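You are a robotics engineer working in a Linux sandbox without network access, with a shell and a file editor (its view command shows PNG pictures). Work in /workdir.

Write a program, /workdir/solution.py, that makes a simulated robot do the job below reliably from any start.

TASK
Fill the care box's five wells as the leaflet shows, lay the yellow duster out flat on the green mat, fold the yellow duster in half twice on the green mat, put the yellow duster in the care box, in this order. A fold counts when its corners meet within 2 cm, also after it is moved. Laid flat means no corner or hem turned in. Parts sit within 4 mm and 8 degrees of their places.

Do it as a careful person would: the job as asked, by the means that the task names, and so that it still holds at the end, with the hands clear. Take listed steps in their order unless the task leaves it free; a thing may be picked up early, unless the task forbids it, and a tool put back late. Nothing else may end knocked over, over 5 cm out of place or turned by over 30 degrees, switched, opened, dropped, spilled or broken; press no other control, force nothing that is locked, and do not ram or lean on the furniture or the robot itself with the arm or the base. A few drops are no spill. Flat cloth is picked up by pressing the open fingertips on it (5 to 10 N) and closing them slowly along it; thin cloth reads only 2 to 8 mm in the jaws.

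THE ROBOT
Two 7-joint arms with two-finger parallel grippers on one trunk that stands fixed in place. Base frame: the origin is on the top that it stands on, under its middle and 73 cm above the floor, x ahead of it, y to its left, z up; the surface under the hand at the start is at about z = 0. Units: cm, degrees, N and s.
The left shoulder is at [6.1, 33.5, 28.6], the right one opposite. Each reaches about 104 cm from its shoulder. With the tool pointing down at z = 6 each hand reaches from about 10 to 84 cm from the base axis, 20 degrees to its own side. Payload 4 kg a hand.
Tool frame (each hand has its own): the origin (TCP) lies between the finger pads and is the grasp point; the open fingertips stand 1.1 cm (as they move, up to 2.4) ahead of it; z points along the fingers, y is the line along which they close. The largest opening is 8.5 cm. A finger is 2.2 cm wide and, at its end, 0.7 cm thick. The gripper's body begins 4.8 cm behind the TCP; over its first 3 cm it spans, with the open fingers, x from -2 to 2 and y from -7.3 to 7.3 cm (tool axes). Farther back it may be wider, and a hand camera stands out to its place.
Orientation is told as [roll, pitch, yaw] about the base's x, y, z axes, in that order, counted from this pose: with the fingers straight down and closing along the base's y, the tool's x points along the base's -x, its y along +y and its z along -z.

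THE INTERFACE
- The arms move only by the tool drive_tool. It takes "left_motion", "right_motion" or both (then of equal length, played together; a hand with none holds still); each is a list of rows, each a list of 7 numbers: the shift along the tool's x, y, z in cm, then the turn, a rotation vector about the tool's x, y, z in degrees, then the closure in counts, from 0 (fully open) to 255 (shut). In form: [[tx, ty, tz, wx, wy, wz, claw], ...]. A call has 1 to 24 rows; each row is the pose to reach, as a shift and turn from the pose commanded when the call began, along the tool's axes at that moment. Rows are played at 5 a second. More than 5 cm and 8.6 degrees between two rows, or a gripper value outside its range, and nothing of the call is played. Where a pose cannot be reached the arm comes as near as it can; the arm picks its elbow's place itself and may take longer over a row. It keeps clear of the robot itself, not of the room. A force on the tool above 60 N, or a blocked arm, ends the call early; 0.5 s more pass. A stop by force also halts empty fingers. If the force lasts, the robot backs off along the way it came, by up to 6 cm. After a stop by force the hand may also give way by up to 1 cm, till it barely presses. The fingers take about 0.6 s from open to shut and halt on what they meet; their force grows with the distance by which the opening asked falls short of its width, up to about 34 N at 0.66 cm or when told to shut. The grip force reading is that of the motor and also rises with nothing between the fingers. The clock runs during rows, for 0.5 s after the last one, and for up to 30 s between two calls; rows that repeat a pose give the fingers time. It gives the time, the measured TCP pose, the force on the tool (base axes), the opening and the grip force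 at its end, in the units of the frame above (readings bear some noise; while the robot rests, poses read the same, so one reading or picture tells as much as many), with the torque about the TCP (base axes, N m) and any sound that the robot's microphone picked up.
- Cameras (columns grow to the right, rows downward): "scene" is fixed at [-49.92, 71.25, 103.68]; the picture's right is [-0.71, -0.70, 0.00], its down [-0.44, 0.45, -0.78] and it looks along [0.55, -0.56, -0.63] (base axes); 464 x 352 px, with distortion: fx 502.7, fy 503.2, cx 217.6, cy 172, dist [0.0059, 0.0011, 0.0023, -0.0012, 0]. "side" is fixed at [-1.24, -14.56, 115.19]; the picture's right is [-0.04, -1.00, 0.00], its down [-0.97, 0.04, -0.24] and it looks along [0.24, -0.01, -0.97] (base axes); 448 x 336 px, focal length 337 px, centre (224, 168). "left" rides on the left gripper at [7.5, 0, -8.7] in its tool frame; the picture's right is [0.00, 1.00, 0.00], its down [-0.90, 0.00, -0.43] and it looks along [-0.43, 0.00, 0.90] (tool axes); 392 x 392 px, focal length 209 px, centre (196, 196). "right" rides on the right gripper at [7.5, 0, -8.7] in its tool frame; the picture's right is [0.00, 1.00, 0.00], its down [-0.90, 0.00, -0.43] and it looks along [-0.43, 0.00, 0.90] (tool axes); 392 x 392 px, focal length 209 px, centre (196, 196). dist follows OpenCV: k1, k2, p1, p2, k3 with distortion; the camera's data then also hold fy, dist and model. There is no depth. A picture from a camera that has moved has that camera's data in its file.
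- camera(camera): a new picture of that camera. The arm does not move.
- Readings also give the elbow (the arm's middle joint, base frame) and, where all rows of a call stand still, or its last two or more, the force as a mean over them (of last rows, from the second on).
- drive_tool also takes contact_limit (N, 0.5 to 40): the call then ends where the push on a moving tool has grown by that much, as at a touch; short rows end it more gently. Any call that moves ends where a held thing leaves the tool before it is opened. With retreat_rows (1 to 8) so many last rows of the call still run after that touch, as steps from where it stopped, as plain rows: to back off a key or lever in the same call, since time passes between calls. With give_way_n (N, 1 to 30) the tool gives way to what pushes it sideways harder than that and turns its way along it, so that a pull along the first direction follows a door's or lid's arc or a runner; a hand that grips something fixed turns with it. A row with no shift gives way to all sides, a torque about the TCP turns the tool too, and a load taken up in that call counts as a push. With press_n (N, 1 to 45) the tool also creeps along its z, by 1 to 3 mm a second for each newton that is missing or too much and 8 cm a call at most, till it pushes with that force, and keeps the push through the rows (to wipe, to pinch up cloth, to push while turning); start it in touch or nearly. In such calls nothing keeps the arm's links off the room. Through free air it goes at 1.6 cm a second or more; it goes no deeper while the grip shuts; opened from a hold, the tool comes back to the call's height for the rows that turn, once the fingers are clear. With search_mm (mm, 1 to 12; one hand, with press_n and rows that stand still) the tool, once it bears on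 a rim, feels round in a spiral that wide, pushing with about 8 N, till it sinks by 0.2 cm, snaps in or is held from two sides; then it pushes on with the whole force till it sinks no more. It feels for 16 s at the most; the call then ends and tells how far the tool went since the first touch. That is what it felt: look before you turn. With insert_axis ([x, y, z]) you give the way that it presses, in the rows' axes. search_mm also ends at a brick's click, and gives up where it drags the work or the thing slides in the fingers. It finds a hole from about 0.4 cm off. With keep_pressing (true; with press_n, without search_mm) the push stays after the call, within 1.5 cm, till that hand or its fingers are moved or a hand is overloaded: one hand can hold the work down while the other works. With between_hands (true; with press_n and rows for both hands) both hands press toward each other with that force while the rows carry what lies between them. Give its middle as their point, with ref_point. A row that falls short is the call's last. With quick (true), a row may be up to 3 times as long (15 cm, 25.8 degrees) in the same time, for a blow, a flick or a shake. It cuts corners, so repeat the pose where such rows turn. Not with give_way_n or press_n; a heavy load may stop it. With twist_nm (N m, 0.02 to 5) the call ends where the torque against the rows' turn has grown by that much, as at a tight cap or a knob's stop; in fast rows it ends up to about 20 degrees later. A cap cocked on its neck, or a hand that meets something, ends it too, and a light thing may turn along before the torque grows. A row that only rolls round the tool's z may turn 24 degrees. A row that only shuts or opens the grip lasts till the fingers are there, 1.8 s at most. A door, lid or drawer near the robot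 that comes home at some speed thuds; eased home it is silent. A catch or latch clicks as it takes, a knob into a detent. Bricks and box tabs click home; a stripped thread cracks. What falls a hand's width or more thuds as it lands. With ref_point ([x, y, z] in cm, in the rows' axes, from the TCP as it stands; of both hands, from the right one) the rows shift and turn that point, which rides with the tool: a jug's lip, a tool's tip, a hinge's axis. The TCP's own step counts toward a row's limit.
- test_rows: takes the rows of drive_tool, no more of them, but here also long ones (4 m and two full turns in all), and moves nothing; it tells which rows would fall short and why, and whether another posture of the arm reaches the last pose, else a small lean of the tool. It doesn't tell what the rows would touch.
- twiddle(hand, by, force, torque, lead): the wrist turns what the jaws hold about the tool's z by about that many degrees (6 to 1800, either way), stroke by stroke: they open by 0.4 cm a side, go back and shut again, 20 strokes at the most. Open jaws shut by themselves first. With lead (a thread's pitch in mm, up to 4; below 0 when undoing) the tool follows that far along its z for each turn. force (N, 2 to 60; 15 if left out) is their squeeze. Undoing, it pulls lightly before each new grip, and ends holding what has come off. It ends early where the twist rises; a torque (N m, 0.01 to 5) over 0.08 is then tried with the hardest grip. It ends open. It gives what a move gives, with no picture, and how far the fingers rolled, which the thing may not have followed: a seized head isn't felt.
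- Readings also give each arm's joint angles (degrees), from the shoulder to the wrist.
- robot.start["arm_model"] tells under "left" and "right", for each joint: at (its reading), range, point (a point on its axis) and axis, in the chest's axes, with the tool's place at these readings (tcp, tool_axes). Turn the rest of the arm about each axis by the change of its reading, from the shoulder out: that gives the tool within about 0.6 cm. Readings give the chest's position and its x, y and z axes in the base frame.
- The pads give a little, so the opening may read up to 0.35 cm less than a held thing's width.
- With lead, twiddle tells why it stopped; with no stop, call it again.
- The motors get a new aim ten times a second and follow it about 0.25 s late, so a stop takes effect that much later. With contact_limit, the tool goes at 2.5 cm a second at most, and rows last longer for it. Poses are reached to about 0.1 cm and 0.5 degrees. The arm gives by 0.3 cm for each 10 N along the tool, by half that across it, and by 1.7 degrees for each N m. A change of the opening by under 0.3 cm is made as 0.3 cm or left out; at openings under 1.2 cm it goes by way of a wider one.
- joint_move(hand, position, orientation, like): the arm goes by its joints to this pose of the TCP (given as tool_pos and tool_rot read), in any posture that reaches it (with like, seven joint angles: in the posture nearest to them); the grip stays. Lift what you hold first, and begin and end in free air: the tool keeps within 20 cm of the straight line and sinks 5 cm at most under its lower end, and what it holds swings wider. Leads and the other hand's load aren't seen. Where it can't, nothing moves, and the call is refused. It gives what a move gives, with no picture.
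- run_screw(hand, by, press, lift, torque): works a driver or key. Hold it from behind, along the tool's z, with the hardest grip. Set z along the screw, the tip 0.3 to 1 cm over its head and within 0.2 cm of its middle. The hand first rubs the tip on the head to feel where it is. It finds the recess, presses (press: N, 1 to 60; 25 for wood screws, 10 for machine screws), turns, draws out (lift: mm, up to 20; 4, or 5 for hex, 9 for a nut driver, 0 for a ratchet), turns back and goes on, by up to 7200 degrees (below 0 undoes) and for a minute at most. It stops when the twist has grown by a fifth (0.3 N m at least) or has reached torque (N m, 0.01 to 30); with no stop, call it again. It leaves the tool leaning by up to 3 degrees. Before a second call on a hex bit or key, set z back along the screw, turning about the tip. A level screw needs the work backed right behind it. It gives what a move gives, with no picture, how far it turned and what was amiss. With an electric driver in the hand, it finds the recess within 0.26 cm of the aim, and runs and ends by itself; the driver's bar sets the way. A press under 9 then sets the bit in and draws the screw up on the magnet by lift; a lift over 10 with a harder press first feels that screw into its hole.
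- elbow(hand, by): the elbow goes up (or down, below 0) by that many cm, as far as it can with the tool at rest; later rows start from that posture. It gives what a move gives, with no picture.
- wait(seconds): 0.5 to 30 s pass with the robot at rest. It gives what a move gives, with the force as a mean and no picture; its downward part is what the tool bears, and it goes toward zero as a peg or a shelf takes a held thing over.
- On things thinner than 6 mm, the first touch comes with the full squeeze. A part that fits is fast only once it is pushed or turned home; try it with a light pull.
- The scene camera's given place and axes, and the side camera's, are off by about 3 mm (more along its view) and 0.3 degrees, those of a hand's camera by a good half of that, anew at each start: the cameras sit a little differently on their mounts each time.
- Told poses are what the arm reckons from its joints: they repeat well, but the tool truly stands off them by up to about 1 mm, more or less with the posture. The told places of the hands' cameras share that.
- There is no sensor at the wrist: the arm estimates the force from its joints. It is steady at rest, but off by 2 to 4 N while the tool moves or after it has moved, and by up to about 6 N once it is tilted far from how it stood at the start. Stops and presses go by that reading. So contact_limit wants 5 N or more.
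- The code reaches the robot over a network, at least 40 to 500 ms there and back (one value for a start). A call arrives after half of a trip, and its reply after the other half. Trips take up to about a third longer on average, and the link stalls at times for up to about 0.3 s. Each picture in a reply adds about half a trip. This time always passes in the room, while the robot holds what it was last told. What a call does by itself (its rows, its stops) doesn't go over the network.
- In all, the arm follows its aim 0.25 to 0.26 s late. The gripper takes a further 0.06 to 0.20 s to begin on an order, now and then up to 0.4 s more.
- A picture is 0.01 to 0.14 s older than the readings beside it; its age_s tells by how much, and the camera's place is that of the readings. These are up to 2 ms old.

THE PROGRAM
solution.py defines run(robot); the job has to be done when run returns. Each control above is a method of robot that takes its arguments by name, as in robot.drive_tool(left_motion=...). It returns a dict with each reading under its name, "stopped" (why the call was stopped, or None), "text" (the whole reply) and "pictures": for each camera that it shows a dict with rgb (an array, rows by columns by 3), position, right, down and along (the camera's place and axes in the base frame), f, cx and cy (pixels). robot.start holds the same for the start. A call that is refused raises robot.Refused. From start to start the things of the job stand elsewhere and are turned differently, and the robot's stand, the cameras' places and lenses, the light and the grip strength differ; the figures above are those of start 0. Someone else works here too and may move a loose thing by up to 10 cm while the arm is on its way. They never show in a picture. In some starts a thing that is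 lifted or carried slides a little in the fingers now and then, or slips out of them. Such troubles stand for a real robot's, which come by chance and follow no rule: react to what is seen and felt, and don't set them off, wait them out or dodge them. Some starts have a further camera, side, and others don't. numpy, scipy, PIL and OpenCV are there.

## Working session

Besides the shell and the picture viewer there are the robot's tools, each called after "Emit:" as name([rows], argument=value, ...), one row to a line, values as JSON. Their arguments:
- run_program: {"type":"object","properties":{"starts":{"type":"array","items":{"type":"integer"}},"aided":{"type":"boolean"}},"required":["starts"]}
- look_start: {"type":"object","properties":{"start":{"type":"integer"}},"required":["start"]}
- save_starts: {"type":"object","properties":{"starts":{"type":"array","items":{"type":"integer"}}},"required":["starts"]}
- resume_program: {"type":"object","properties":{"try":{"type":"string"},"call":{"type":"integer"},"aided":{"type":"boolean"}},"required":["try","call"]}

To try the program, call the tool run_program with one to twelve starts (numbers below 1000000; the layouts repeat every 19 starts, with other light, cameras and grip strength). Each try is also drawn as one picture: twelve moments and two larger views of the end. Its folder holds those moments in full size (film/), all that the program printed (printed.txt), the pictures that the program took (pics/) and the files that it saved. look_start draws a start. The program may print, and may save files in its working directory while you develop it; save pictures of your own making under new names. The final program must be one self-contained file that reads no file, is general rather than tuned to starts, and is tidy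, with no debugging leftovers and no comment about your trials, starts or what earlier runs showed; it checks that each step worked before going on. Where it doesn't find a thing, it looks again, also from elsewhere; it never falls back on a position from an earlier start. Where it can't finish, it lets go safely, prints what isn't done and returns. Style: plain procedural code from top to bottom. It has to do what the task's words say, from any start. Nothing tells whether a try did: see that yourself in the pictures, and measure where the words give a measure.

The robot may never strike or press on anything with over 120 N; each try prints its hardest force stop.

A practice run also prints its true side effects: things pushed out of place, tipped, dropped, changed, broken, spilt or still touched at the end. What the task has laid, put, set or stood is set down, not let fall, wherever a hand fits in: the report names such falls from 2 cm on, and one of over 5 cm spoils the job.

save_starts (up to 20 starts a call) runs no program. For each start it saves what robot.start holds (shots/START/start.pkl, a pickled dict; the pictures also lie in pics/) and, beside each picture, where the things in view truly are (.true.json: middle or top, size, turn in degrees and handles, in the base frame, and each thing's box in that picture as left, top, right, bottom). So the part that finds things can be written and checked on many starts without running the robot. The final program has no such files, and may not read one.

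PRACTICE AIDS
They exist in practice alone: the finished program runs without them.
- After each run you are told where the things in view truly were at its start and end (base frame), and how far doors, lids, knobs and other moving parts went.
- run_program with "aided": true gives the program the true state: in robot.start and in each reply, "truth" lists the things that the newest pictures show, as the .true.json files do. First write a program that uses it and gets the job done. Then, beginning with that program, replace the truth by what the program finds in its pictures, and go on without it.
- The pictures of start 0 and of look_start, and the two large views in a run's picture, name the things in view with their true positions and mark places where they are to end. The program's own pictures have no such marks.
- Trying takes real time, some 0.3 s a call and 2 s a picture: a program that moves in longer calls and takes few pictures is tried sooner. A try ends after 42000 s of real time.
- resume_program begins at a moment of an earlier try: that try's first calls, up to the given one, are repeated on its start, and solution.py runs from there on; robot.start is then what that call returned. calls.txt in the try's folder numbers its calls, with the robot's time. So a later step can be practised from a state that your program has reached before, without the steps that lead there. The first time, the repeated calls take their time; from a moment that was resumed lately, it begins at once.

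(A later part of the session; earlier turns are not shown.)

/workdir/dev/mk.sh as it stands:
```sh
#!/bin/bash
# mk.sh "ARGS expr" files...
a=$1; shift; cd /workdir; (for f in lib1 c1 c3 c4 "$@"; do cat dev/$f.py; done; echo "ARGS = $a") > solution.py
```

View /workdir/v/a.png

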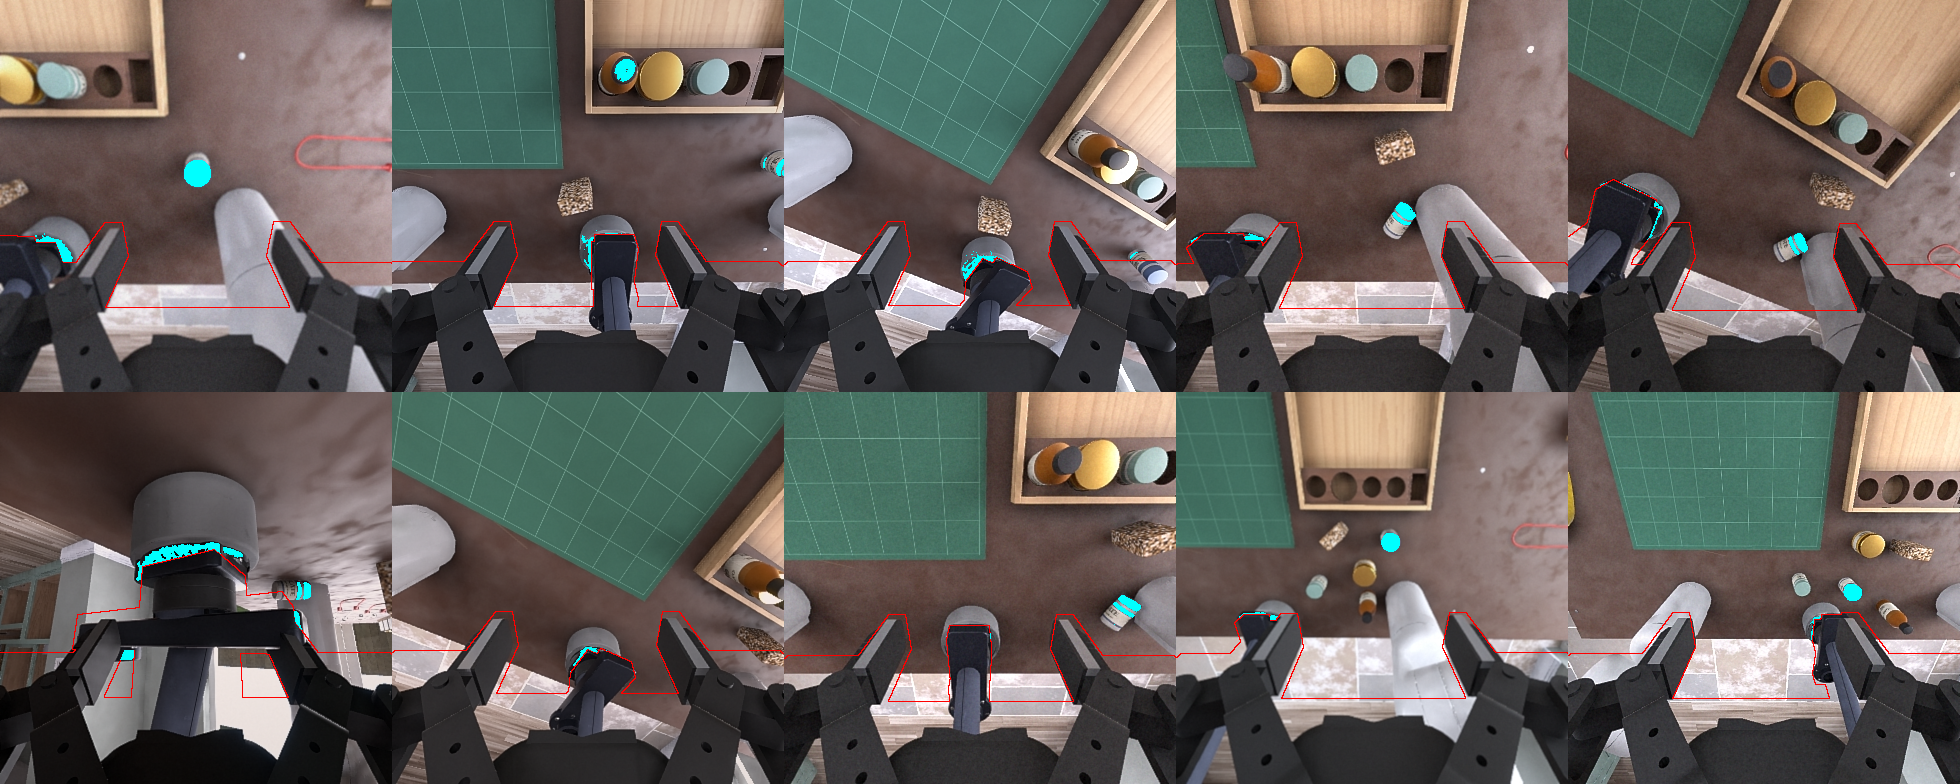

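```bash
cd /workdir; ls; ls s dev; wc -l s/*.py; cat mk.sh; cat mk6.sh
```

```text
__pycache__
dev
mk.sh
mk4.sh
mk6.sh
pics
runs
s
s_old
shots
solution.py
start0
v
dev:
c1.py
c2.py
c3.py
c4.py
c5.py
cloth_032.py
cloth_v1.py
cloth_v2.py
cloth_v3.py
crop.py
data.py
e1.py
e10.py
e11.py
e12.py
e13.py
e14.py
e2.py
e3.py
e4.py
e5.py
e6.py
e7.py
e8.py
e9.py
fv.py
kin.py
ld.py
lib0.py
lib1.py
mk.sh
mock.py
mock2.py
mock3.py
mock4.py
mock5.py
mock6.py
mont.py
pm.py
sol_032.py
stats.pkl
stats.py
stats2.py
t1.py
t10.py
t11.py
t12.py
t13.py
t14.py
t15.py
t16.py
t17.py
t18.py
t19.py
t2.py
t20.py
t21.py
t22.py
t3.py
t4.py
t5.py
t6.py
t7.py
t8.py
t9.py

s:
cloth.py
debug.py
fold.py
main.py
models.py
motion.py
parts.py
places.py
vision.py
x1.py
x2.py
x3.py
x4.py
x5.py
x6.py
x7.py
x8.py
   501 s/cloth.py
    33 s/debug.py
   146 s/fold.py
    29 s/main.py
   177 s/models.py
   311 s/motion.py
   494 s/parts.py
   109 s/places.py
    90 s/vision.py
    88 s/x1.py
     7 s/x2.py
     9 s/x3.py
    71 s/x4.py
    56 s/x5.py
    41 s/x6.py
    12 s/x7.py
    30 s/x8.py
  2204 total
#!/bin/bash
cd /workdir; (cat s/motion.py s/debug.py; for f in "$@"; do cat s/$f.py; done) > solution.py
#!/bin/bash
cd /workdir; ./mk.sh vision places models parts cloth fold ${2:-x7}; printf 'open_args = """%s"""\n' "$1" >> solution.py
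```

```bash
cd /workdir; cat s/motion.py s/debug.py s/main.py s/x3.py
```

```text
"""Fills the care box's wells, spreads the duster, folds it twice and puts it in the box."""
import cv2
import numpy as np
from scipy import ndimage, spatial
from scipy.spatial.transform import Rotation as Rot

UP = np.array([0.0, 0.0, 1.0])
HANDS = ('left', 'right')
SHOULDER = {'left': np.array([6.0, 33.0, 28.6]), 'right': np.array([6.0, -33.0, 28.6])}
UPPER_ARM, FOREARM, WRIST = 42.1, 31.4, 30.95
TIP = 2.35                                  # fingertips ahead of the TCP, jaws half shut or less
EYE = np.array([7.5, 0.0, -8.7])            # hand camera in the tool frame
ZERO_POSE = np.diag([-1.0, 1.0, -1.0])
SHUT = 255

S = {}                                      # robot, newest readings, commanded poses, things found


class Failed(Exception):
    """A step could not be done."""


# ---------------------------------------------------------------- geometry

def unit(v):
    return np.asarray(v, float) / np.linalg.norm(v)


def wrap(angle):
    return (angle + 180) % 360 - 180


def heading(v):
    return float(np.degrees(np.arctan2(v[1], v[0])))


def way(angle):
    return np.array([np.cos(np.radians(angle)), np.sin(np.radians(angle)), 0.0])


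def at(p, z):
    return np.array([p[0], p[1], z], float)


def dist(a, b):
    return float(np.hypot(a[0] - b[0], a[1] - b[1]))


def turn(axis, angle):
    return Rot.from_rotvec(unit(axis) * angle, degrees=True).as_matrix()


def downward(yaw, tilt=0):
    """Tool axes with the camera on the side yaw, the fingers tilted toward that side about their closing line."""
    c, s = np.cos(np.radians(tilt)), np.sin(np.radians(tilt))
    return np.stack([c * way(yaw) + s * UP, way(yaw - 90), s * way(yaw) - c * UP], axis=1)


def lean_and_yaw(R):
    axis = np.cross(-UP, R[:, 2])
    size = np.linalg.norm(axis)
    lean = axis / size * np.arctan2(size, -R[2, 2]) if size > 1e-9 else axis
    return lean, heading(Rot.from_rotvec(-lean).apply(R[:, 0]))


def ring(centre, radius, z, count=16):
    a = np.linspace(0, 2 * np.pi, count, endpoint=False)
    return np.stack([centre[0] + radius * np.cos(a), centre[1] + radius * np.sin(a), np.full(count, float(z))], axis=1)


def frame(centre, yaw, length, width, z, step=1.0):
    """Points along the sides of a level rectangle, counterclockwise."""
    corners = [at(centre, z) + u * length / 2 * way(yaw) + v * width / 2 * way(yaw + 90)
               for u, v in ((1, 1), (-1, 1), (-1, -1), (1, -1), (1, 1))]
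    return np.vstack([np.linspace(a, b, int(np.ceil(dist(a, b) / step)), endpoint=False)
                      for a, b in zip(corners, corners[1:])])


# ---------------------------------------------------------------- the arms

def posture(hand, p, R):
    """Elbow-up joint angles for a pose, and the distance from shoulder to wrist."""
    w = p - WRIST * R[:, 2] - SHOULDER[hand]
    span = np.linalg.norm(w)
    a, b, d = UPPER_ARM, FOREARM, np.clip(span, 12, UPPER_ARM + FOREARM - 0.01)
    q1 = np.arctan2(w[1], w[0])
    q2 = np.arccos(w[2] / span) - np.arccos((a * a + d * d - b * b) / (2 * a * d))
    q4 = np.pi - np.arccos((a * a + b * b - d * d) / (2 * a * b))
    M = (turn(UP, np.degrees(q1)) @ turn([0, 1, 0], np.degrees(q2 + q4))).T @ R * [-1, -1, 1]
    q5, q6, q7 = np.arctan2(M[1, 2], M[0, 2]), np.arccos(np.clip(M[2, 2], -1, 1)), np.arctan2(M[2, 1], -M[2, 0])
    s = 1 if hand == 'left' else -1
    return np.degrees([-s * q1, q2, 0, q4, s * q5, q6, s * q7]), span


def slack(hand, p, R):
    """How far inside its comfortable range the arm is at a pose, in cm; below 0 when outside."""
    q, span = posture(hand, p, R)
    return min(span - 27.5, 70.5 - span, (105 - q[5]) / 3, (166 - abs(q[6])) / 8, (150 - abs(q[4])) / 8)


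def reading(hand, name):
    return S['last'][hand + '_' + name]


def measured(hand):
    R = Rot.from_euler('xyz', reading(hand, 'tool_rot'), degrees=True).as_matrix() @ ZERO_POSE
    return np.array(reading(hand, 'tool_pos'), float), R


def claw(gap):
    return float(np.interp(gap, [0, 4.17, 5.24, 8.52], [229, 126.5, 100, 0]))


def begin(robot):
    S.update(robot=robot, last=robot.start, parts={}, seated=set(), done=0)
    if 'clock' not in robot.start: S['last'] = robot.wait(seconds=0.5)  #D
    S['aim'] = {hand: measured(hand) for hand in HANDS}
    S['claw'] = {hand: claw(reading(hand, 'finger_gap')) for hand in HANDS}


def rows_for(hand, path):
    """Rows for poses, counted from the commanded one; a turn past half a circle goes on the same way round."""
    (p0, R0), rows, spin = S['aim'][hand], [], np.zeros(3)
    for p, R, closure in path:
        short = Rot.from_matrix(R0.T @ R).as_rotvec(degrees=True)
        spin = min(short, short - 360 * short / max(np.linalg.norm(short), 1e-9), key=lambda v: np.linalg.norm(v - spin))
        rows.append([float(value) for value in (*R0.T @ (p - p0), *spin, closure)])
    return rows


def play(paths, **options):
    """Plays rows, given for each hand as (position, axes, closure). Returns whether all were reached.

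    Rows count from the commanded pose. The note of that is set right whenever a hand has come to rest.
    """
    count = max(len(path) for path in paths.values())
    for k in range(0, count, 24):
        part = {hand: (path + path[-1:] * (count - len(path)))[k:k + 24] for hand, path in paths.items()}
        reply = S['last'] = S['robot'].drive_tool(**{h + '_motion': rows_for(h, part[h]) for h in part}, **options)
        S['calls'] += 1  #D
        short = bool(reply['stopped']) or 'short' in reply['text']
        if short: log('SHORT', *[measured(h)[0] for h in part], ' '.join(l[:130] for l in said(reply) if 'allow a turn' not in l))  #D
        for hand, path in part.items():
            p, R, S['claw'][hand] = path[-1]
            here, axes = measured(hand)
            resting = len(path) > 1 and np.allclose(path[-2][0], p) and np.allclose(path[-2][1], R)
            if not short and 'press_n' not in options and np.linalg.norm(here - p) > 0.6: log('LAG', hand, p, here - p)  #D
            if 'press_n' in options and not reply['stopped']:
                p, R = here + 0.03 * options['press_n'] * axes[:, 2], axes
            elif short or resting:
                p, R = here, axes
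            S['aim'][hand] = (p, R)
        if short:
            return False
    return True


def move(ways, step=4.5, hold=0, **options):
    """Moves the hands together through waypoints (position, axes[, closure])."""
    count = max(len(w) for w in ways.values())
    points = {hand: [(*S['aim'][hand], S['claw'][hand])] for hand in ways}
    for hand, w in ways.items():
        for goal in w + w[-1:] * (count - len(w)):
            points[hand].append((goal[0], goal[1], goal[2] if len(goal) > 2 else points[hand][-1][2]))
    spins = {h: [Rot.from_matrix(a[1].T @ b[1]).as_rotvec() for a, b in zip(P, P[1:])] for h, P in points.items()}
    costs = [max(max(np.linalg.norm(P[i + 1][0] - P[i][0]) / step, np.degrees(np.linalg.norm(spins[h][i])) / 8, 1e-3)
                 for h, P in points.items()) for i in range(count)]
    ends = np.concatenate([[0], np.cumsum(costs)])
    paths = {hand: [] for hand in ways}
    for t in np.linspace(0, ends[-1], int(np.ceil(ends[-1])) + 1)[1:]:
        i = min(np.searchsorted(ends, t) - 1, count - 1)
        f = (t - ends[i]) / costs[i]
        for hand, P in points.items():
            R = P[i][1] @ Rot.from_rotvec(spins[hand][i] * f).as_matrix()
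            paths[hand].append((P[i][0] + f * (P[i + 1][0] - P[i][0]), R, P[i + 1][2]))
    return play({hand: path + path[-1:] * hold for hand, path in paths.items()}, **options)


def stay(hands, closures, rises=None, **options):
    """Works the jaws on the spot, or straight above it."""
    rises = [0] * len(closures) if rises is None else rises
    return play({h: [(S['aim'][h][0] + z * UP, S['aim'][h][1], c) for c, z in zip(closures, rises)] for h in hands},
                **options)


def settle(hand, pose, step=2.5):
    """Brings a hand to rest at a pose, as exactly as its readings tell."""
    for _ in range(3):
        move({hand: [pose]}, step=step, hold=2)
        if np.linalg.norm(S['aim'][hand][0] - pose[0]) < 0.06:
            break


def reachable(ways):
    """Whether the hands can go together through their poses."""
    S['calls'] += 1  #D
    try:
        text = S['robot'].test_rows(**{hand + '_motion': rows_for(hand, [(*pose[:2], 0) for pose in poses])
                                       for hand, poses in ways.items()})['text']
    except S['robot'].Refused as e:
        log('TEST REFUSED', e)  #D
        return False
    if 'short' in text: log('TEST', text[:200])  #D
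    return 'short' not in text


def route(hand, start, goal, bow=0, count=8):
    """Waypoints on which the wrist swings round the shoulder and the last joint keeps off its stop, bowed sideways."""
    ends = []
    for p, R in (start, goal):
        w = p - WRIST * R[:, 2] - SHOULDER[hand]
        lean, yaw = lean_and_yaw(R)
        ends.append([np.hypot(w[0], w[1]), heading(w), p[2], wrap(yaw - heading(w)), *turn(UP, -heading(w)) @ lean])
    poses = []
    for k, (radius, bearing, z, yaw, *lean) in enumerate(np.linspace(*ends, count + 1)[1:], 1):
        R = turn(UP, bearing) @ Rot.from_rotvec(lean).as_matrix() @ downward(yaw)
        aside = bow * np.sin(np.pi * k / count) * way(heading(goal[0] - start[0]) + 90)
        poses.append((at(SHOULDER[hand] + radius * way(bearing) + WRIST * R[:, 2] + aside, z), R))
    return poses


def raised(pose, z):
    return at(pose[0], max(pose[0][2], z)), pose[1]


def repose(hand, pose):
    """Goes to a pose by the joints, ending elbow-up. Returns whether the arm did."""
    p, R = pose
    angles = Rot.from_matrix(R @ ZERO_POSE).as_euler('xyz', degrees=True)
    try:
        S['last'] = S['robot'].joint_move(hand=hand, position=p.tolist(), orientation=angles.tolist(),
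                                          like=posture(hand, p, R)[0].tolist())
    except S['robot'].Refused as e:
        log('REFUSED', hand, p, e)  #D
        return False
    S['calls'] += 1  #D
    S['last'] = S['robot'].wait(seconds=0.5)
    S['calls'] += 1  #D
    S['aim'][hand] = measured(hand)
    return np.linalg.norm(S['aim'][hand][0] - p) < 1.5


def askew(hand):
    """How far the joints have wandered from the elbow-up posture, in degrees."""
    return np.abs(posture(hand, *measured(hand))[0] - reading(hand, 'joint angles')).max()


def straighten(hand):
    """Brings an arm whose hand is in free air back to the elbow-up posture, if it has wandered far from it."""
    if askew(hand) > 60:
        show(hand, 'ASKEW')  #D
        side = SHOULDER[hand] * [0, 1, 0] / 33
        places = [np.array([x, 0, z]) + y * side for x, y, z in ((42, 42, 34), (26, 68, 34), (50, 24, 36))]
        any(repose(hand, pose) for pose in [S['aim'][hand]] + [(p, downward(heading(p - SHOULDER[hand]))) for p in places])


def ways_to(hand, goal, height=16, count=8):
    """Lists of waypoints to a pose, clear of the leaflet and no lower than height on the way."""
    start = raised(S['aim'][hand], height)
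    for bow in (0, 12, -12, 24, -24):
        path = route(hand, start, raised(goal, height), bow, count)
        if all(clearance(*pose, 8.5, leaflet()) > 0.5 for pose in path):
            yield [start] + path + [goal]


def free_way(hand, goal, height=16):
    """The first way to a pose that the arm can follow, or None."""
    return next((path for path in ways_to(hand, goal, height) if reachable({hand: path})), None)


def travel(hand, goal, height=16):
    """Takes an empty hand to a pose, opening it on the way. Returns whether it got there."""
    path = free_way(hand, goal, height)
    if path and move({hand: path[:1] + [(*pose, 0) for pose in path[1:]]}):
        return True
    move({hand: [raised(S['aim'][hand], 26)]})
    stay([hand], [0])
    return repose(hand, raised(goal, 26)) and move({hand: [goal]})


def park(hand):
    """Takes a hand out of the other one's way."""
    p, yaw = ([36, 52, 30], 25) if hand == 'left' else ([24, -70, 32], -60)
    pose = np.array(p, float), downward(yaw)
    if np.linalg.norm(S['aim'][hand][0] - p) > 3:
        travel(hand, pose)
    straighten(hand)


def other(hand):
    return HANDS[hand == 'left']


def eye_pose(hand, eye, yaw, tilt=0):
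    """The pose that puts a hand's camera at eye, or as near below it as the arm reaches."""
    for drop in range(0, 30, 2):
        for more in (0, 6, 12, 18, 24):
            R = downward(yaw, tilt + more)
            z = eye[2] - drop
            p = at(eye, z) - way(yaw) * z * np.tan(np.radians(more)) - R @ EYE
            if slack(hand, p, R) >= 0:
                return p, R
    return None


def picture(hand, tag=None):
    reply = S['robot'].camera(camera=hand)
    keep(reply, hand, tag)  #D
    return study(reply['pictures'][hand], measured(hand), reading(hand, 'finger_gap'))


import pickle, time
np.set_printoptions(precision=2, suppress=True, linewidth=200)
T0 = time.time(); S.update(calls=0, n=0, truth={})
def log(*a):
    with open('log.txt', 'a') as f:
        print('[%5.1f|%4.0f|%d]' % (S['last']['clock'], time.time() - T0, S['calls']), *a, file=f)
def said(r):
    return [l for l in r['text'].split('\n') if not l.startswith(('left_', 'right_', 'chest', 'clock', 'truth'))]
def keep(r, cam, tag):
    S['calls'] += 1; S['n'] += 1
    for t in r.get('truth') or []: S['truth'][t['name'] + (' top' if 'top' in t else '')] = t
    pickle.dump({'pic': r['pictures'][cam], 'truth': r.get('truth'), 'read': {k: v for k, v in S['last'].items() if k not in ('pictures', 'truth', 'text')}}, open('p%02d_%s.pkl' % (S['n'], tag or cam), 'wb'))
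def show(h, tag=''):
    r = S['last']
    log(tag, h, r[h + '_tool_pos'], 'F', r[h + '_wrist_force'], 'gap', r[h + '_finger_gap'], 'gf', r[h + '_grip_force'], 'q', np.round(r[h + '_joint angles']).astype(int))
def shows(hands, tag=''):
    for h in hands: show(h, tag)
def true(name):
    for t in S['last'].get('truth') or []: S['truth'][t['name'] + (' top' if 'top' in t else '')] = t
    return S['truth'].get(name)
def du(tag=''):
    t = true('yellow duster')
    if t: log(tag, 'duster', t['own_corners'], t['top_z'], t['lies_open'])
NAMES = {'jar': 'beeswax jar', 'bottle': 'oak oil bottle', 'green pot': 'green touch-up pot', 'blue pot': 'blue touch-up pot', 'cork': 'cork block'}
def told(name):
    t = true(NAMES[name])
    log('found', name, S['parts'][name], t and (t['centre'], t['yaw'], t['tilt']), np.round(S['fit'][:2], 2))


def pairs(tag):
    t = true('yellow duster')
    if t:
        C = np.array(t['own_corners']); log('RESULT', tag, sorted(round(float(np.linalg.norm(C[i] - C[j])), 1) for i in range(4) for j in range(i)))


# ---------------------------------------------------------------- the job

STEPS = ('fill the wells', 'lay the duster out flat', 'fold it twice', 'put it in the box')


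def let_go_safely():
    """Lowers whatever a hand still holds till it rests, opens the hand and lifts it clear."""
    for hand in HANDS:
        p, R = S['aim'][hand] = measured(hand)
        gap = reading(hand, 'finger_gap')
        if S['claw'][hand] == SHUT and gap > THIN:
            move({hand: [(at(p, TIP + 1), R)]}, step=0.5, contact_limit=6)
            let_go(hand, min(gap + 2, 8.5))
        move({hand: [raised(S['aim'][hand], 20)]})


def run(robot):
    begin(robot)
    key = int(round(robot.start['right_tool_pos'][0] * 100)); S.update(gap1=(3.0, 4.6)[key % 2], sense=(1, -1)[key // 2 % 2]); log('KEY', S['gap1'], S['sense'])  #D
    try:
        fill_wells()
        put_duster_away()
        log('DONE')  #D
    except (Failed, robot.Refused) as trouble:
        log('FAILED', trouble)  #D
        print(f"Not done: {', '.join(STEPS[S['done']:])} ({trouble}).")
        let_go_safely()


def fill_wells():
    first_look()
    for hand, y in (('right', -25), ('left', 15)):
        pose = eye_pose(hand, np.array([31, y, 46]), 0)
        if not repose(hand, pose):
            park(other(hand))
            repose(hand, pose)
```

```bash
cd /workdir; cat s/fold.py
```

```text
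# ---------------------------------------------------------------- folding and stowing the duster

V = dict(gap1=3.0, lead=0.2, low=1.3, shift=0.3, stow='across', bite=2.4, force3=8)  #D


def lay_crease(plan):
    """Lifts the pinched duster, so that its halves hang together, and lays it down with that crease leading."""
    du('ridge')  #D
    swing(plan['grips'], plan['lift'], step=3.2, hold=1)
    du('hang')  #D
    lay(plan['grips'], plan['lay'])
    du('laid')  #D


def fold_once(outline):
    """Folds the flat duster across, so that the lower half stands out a little for the next pinch.

    The middle of each side is measured from the hem that was not pinched.
    """
    far_left, near_left, near_right, far_right = corners(outline)
    sense = -np.sign(way(S['trail'])[0])
    left, right = ((far + near) / 2 + unit(far - near) * (sense * max(0, SIDE - dist(far, near)) / 2 - V['lead'])
                   for far, near in ((far_left, near_left), (far_right, near_right)))
    inward, closing = 2 * unit(right - left), heading(left - right) - 90
    spots = {'left': (on_cloth(left + inward), closing, 5), 'right': (on_cloth(right - inward), closing, 5)}
    end = on_mat(max(11, NEAREST + 34 - S['mat'][0][0]), -3)
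    places = lay_way(end, 0, 14.6, 28)
    plan = first_reached((plan for margin in (6, 9) for plan in lay_plans(spots, places, wrap(-closing), 0.2, margin)), V['gap1'])
    if plan and take_cloth(plan['poses'], (left + right) / 2, V['gap1'], 7):
        lay_crease(plan)
        release(HANDS, 5)
    return look_at_duster(end - 6.4 * way(0), 38, tag='fold1')


def open_side(near, yaw):
    """The middle of the strip's open side as the right hand's camera sees it, and how far apart its corners are."""
    pic = picture('right', 'arch')
    local = np.stack(np.meshgrid(np.arange(-2, 8, 0.1), np.arange(-18, 18, 0.1), [0.55], indexing='ij'), axis=-1)[:, :, 0]
    cloth = yellow(sample(pic['rgb'].astype(np.float32), project(pic, near + local @ turn(UP, yaw).T)))
    edge = cloth.argmax(axis=0)
    depth = int(np.median(edge[cloth.any(axis=0) & (np.abs(np.abs(local[0, :, 1]) - 5.5) < 2.5)]))
    along = local[0, cloth[:depth + 25].sum(axis=0) > 4, 1]
    return near + local[depth, 0, 0] * way(yaw) + (along[0] + along[-1]) / 2 * way(yaw + 90), along[-1] - along[0]


def crease_plan(left, right, yaw, poses):
    """The plan by which two hands that face each other fold the strip."""
    middle, places = at(left + right, 0) / 2, lay_way(on_mat(4.6, -15), -90, 13.8, 28)
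    return dict(cost=0, poses=poses, grips={'left': (at(left - middle, 0), yaw), 'right': (at(right - middle, 0), yaw + 180)},
                lift=lift_keys(middle, places[0], -yaw), lay=[(place, -yaw, 0) for place in places[1:]])


def fold_again(outline):
    """Folds the strip in half.

    The left hand pinches the crease and draws it up and back. That raises both layers of the open side in an arch,
    which the right hand takes by its faces.
    """
    far_left, near_left, near_right, far_right = corners(outline)
    far, near = ((a + b) / 2 + V['shift'] * unit(a - b) for a, b in ((far_left, far_right), (near_left, near_right)))
    yaw = heading(far - near)
    left, back, R = at(far - 1.6 * way(yaw), 0.5), way(yaw), downward(yaw, -17)
    poses = {'left': at_tips(left, downward(yaw, -12)), 'right': at_tips(at(near + back, 5), downward(yaw + 180, -20))}
    plan, (p, axes) = crease_plan(left, near + 1.8 * back, yaw, poses), poses['right']
    if reach_down(plan, 4.4) or repose('right', (p + [-4, -20, 16], axes)) and reach_down(plan, 4.4):
        pinch(['left'], 4.4, 6)
        for draw in (2.2, 3.2, 4.2):
            move({'left': [at_tips(at(left + s * back, 5), R) for s in (draw - 2.2, draw)]}, step=1.5, hold=1)
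            middle, span = open_side(near, yaw)
            du('arch'); log('ARCH', middle, span)  #D
            if span < SIDE - 3.8:
                break
        left, right = at(left + (draw + 0.4) * back, 3), at(middle + 1.8 * back + V['shift'] * way(yaw + 90), V['low'])
        move({'right': [(*at_tips(at(right, 5), axes), claw(6.5))]}, hold=1)
        move({'left': [at_tips(left, R)], 'right': [at_tips(right, axes)]}, step=1.5, hold=1)
        picture('right', 'down_r')  #D
        stay(['right'], [claw(4), claw(2.5), claw(1.3), SHUT, SHUT])
        log('GAPS', [reading(h, 'finger_gap') for h in HANDS]); picture('right', 'ridge_r')  #D
        if holds_cloth(HANDS):
            lay_crease(crease_plan(left, right, yaw, poses))
            log('GAPS', [reading(h, 'finger_gap') for h in HANDS]); picture('right', 'laid_r')  #D
        release(HANDS, 5)
        picture('right', 'free_r')  #D
    return look_at_duster(on_mat(4.6, -9, 0.7), 30, 'right', tag='fold2')


def is_folded(outline, depth, width):
    sides, cuts = measures(outline)
    return np.abs(sides - [width, depth, width, depth]).max() < 2.5 and cuts.max() < 2.5


def take_packet(outline, keys):
    far_left, near_left, near_right, far_right = corners(outline)
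    yaw, nose = heading(far_right - near_right), (far_right + near_right) / 2
    if V['stow'] == 'across':
        gap = V['bite'] + 0.7
        place, R = on_cloth(nose + (V['bite'] - gap / 2) * way(yaw + 90), 3), turn(way(yaw), 7) @ downward(yaw)
        pinning, grip = {'right': way(yaw + 90)}, yaw
    else:
        gap, place, R = 3.6, on_cloth(nose + V['bite'] * way(yaw + 90), 3), downward(yaw - 90, -12)
        pinning, grip = None, yaw - 90
    keys = [(key, S['box'][1] - yaw, 0) for key in keys]
    plan = dict(cost=0, poses={'right': at_tips(place, R)}, grips={'right': (ORIGIN, grip)}, lift=[(at(place, 6), 0, 0)], lay=keys)
    if reach_down(plan, gap):
        picture('right', 'down_s')  #D
        pinch(['right'], gap, V['force3'], pinning)
        du('taken'); picture('right', 'ridge_s')  #D
        if holds_cloth(['right']):
            swing(plan['grips'], plan['lift'] + keys, step=2.5)
            du('carried')  #D
        release(['right'], 5)


def stow(outline):
    """Takes the packet by its second crease and trails it into the box."""
    take_packet(outline, [in_box([3.1, y, z]) for y, z in ((10, 8), (0, 7), (-4, 4), (-6, 2.4))])
    return look_at_duster(in_box([3.1, 0, 1.4]), 34, 'right', tag='stow')


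def lies_in_box(outline):
    local = (outline - in_box([3.1, 0, 0])) @ turn(UP, S['box'][1])
    return (np.abs(local[:, :2]) < [10.3, 11.9]).all()


def put_duster_away():
    """Spreads, folds and stows the duster. Where a step goes wrong it begins again with the spreading."""
    shape = look_at_duster(on_mat(-8, 33), 46, tag='heap')
    for _ in range(4):
        S['done'] = 1
        outline = spread(shape)
        log('RESULT flat')  #D
        S['done'] = 2
        shape = fold_once(outline)
        pairs('fold1')  #D
        if not is_folded(shape['outline'], SIDE / 2, SIDE):
            continue
        shape = fold_again(shape['outline'])
        pairs('fold2')  #D
        for _ in range(3):
            if is_folded(shape['outline'], SIDE / 2, SIDE / 2) and lies_on_mat(shape['outline']):
                S['done'] = 3
                shape = stow(shape['outline'])
                pairs('stow')  #D
                if is_folded(shape['outline'], SIDE / 2, SIDE / 2) and lies_in_box(shape['outline']):
                    return
    raise Failed('the duster does not stay folded')
```

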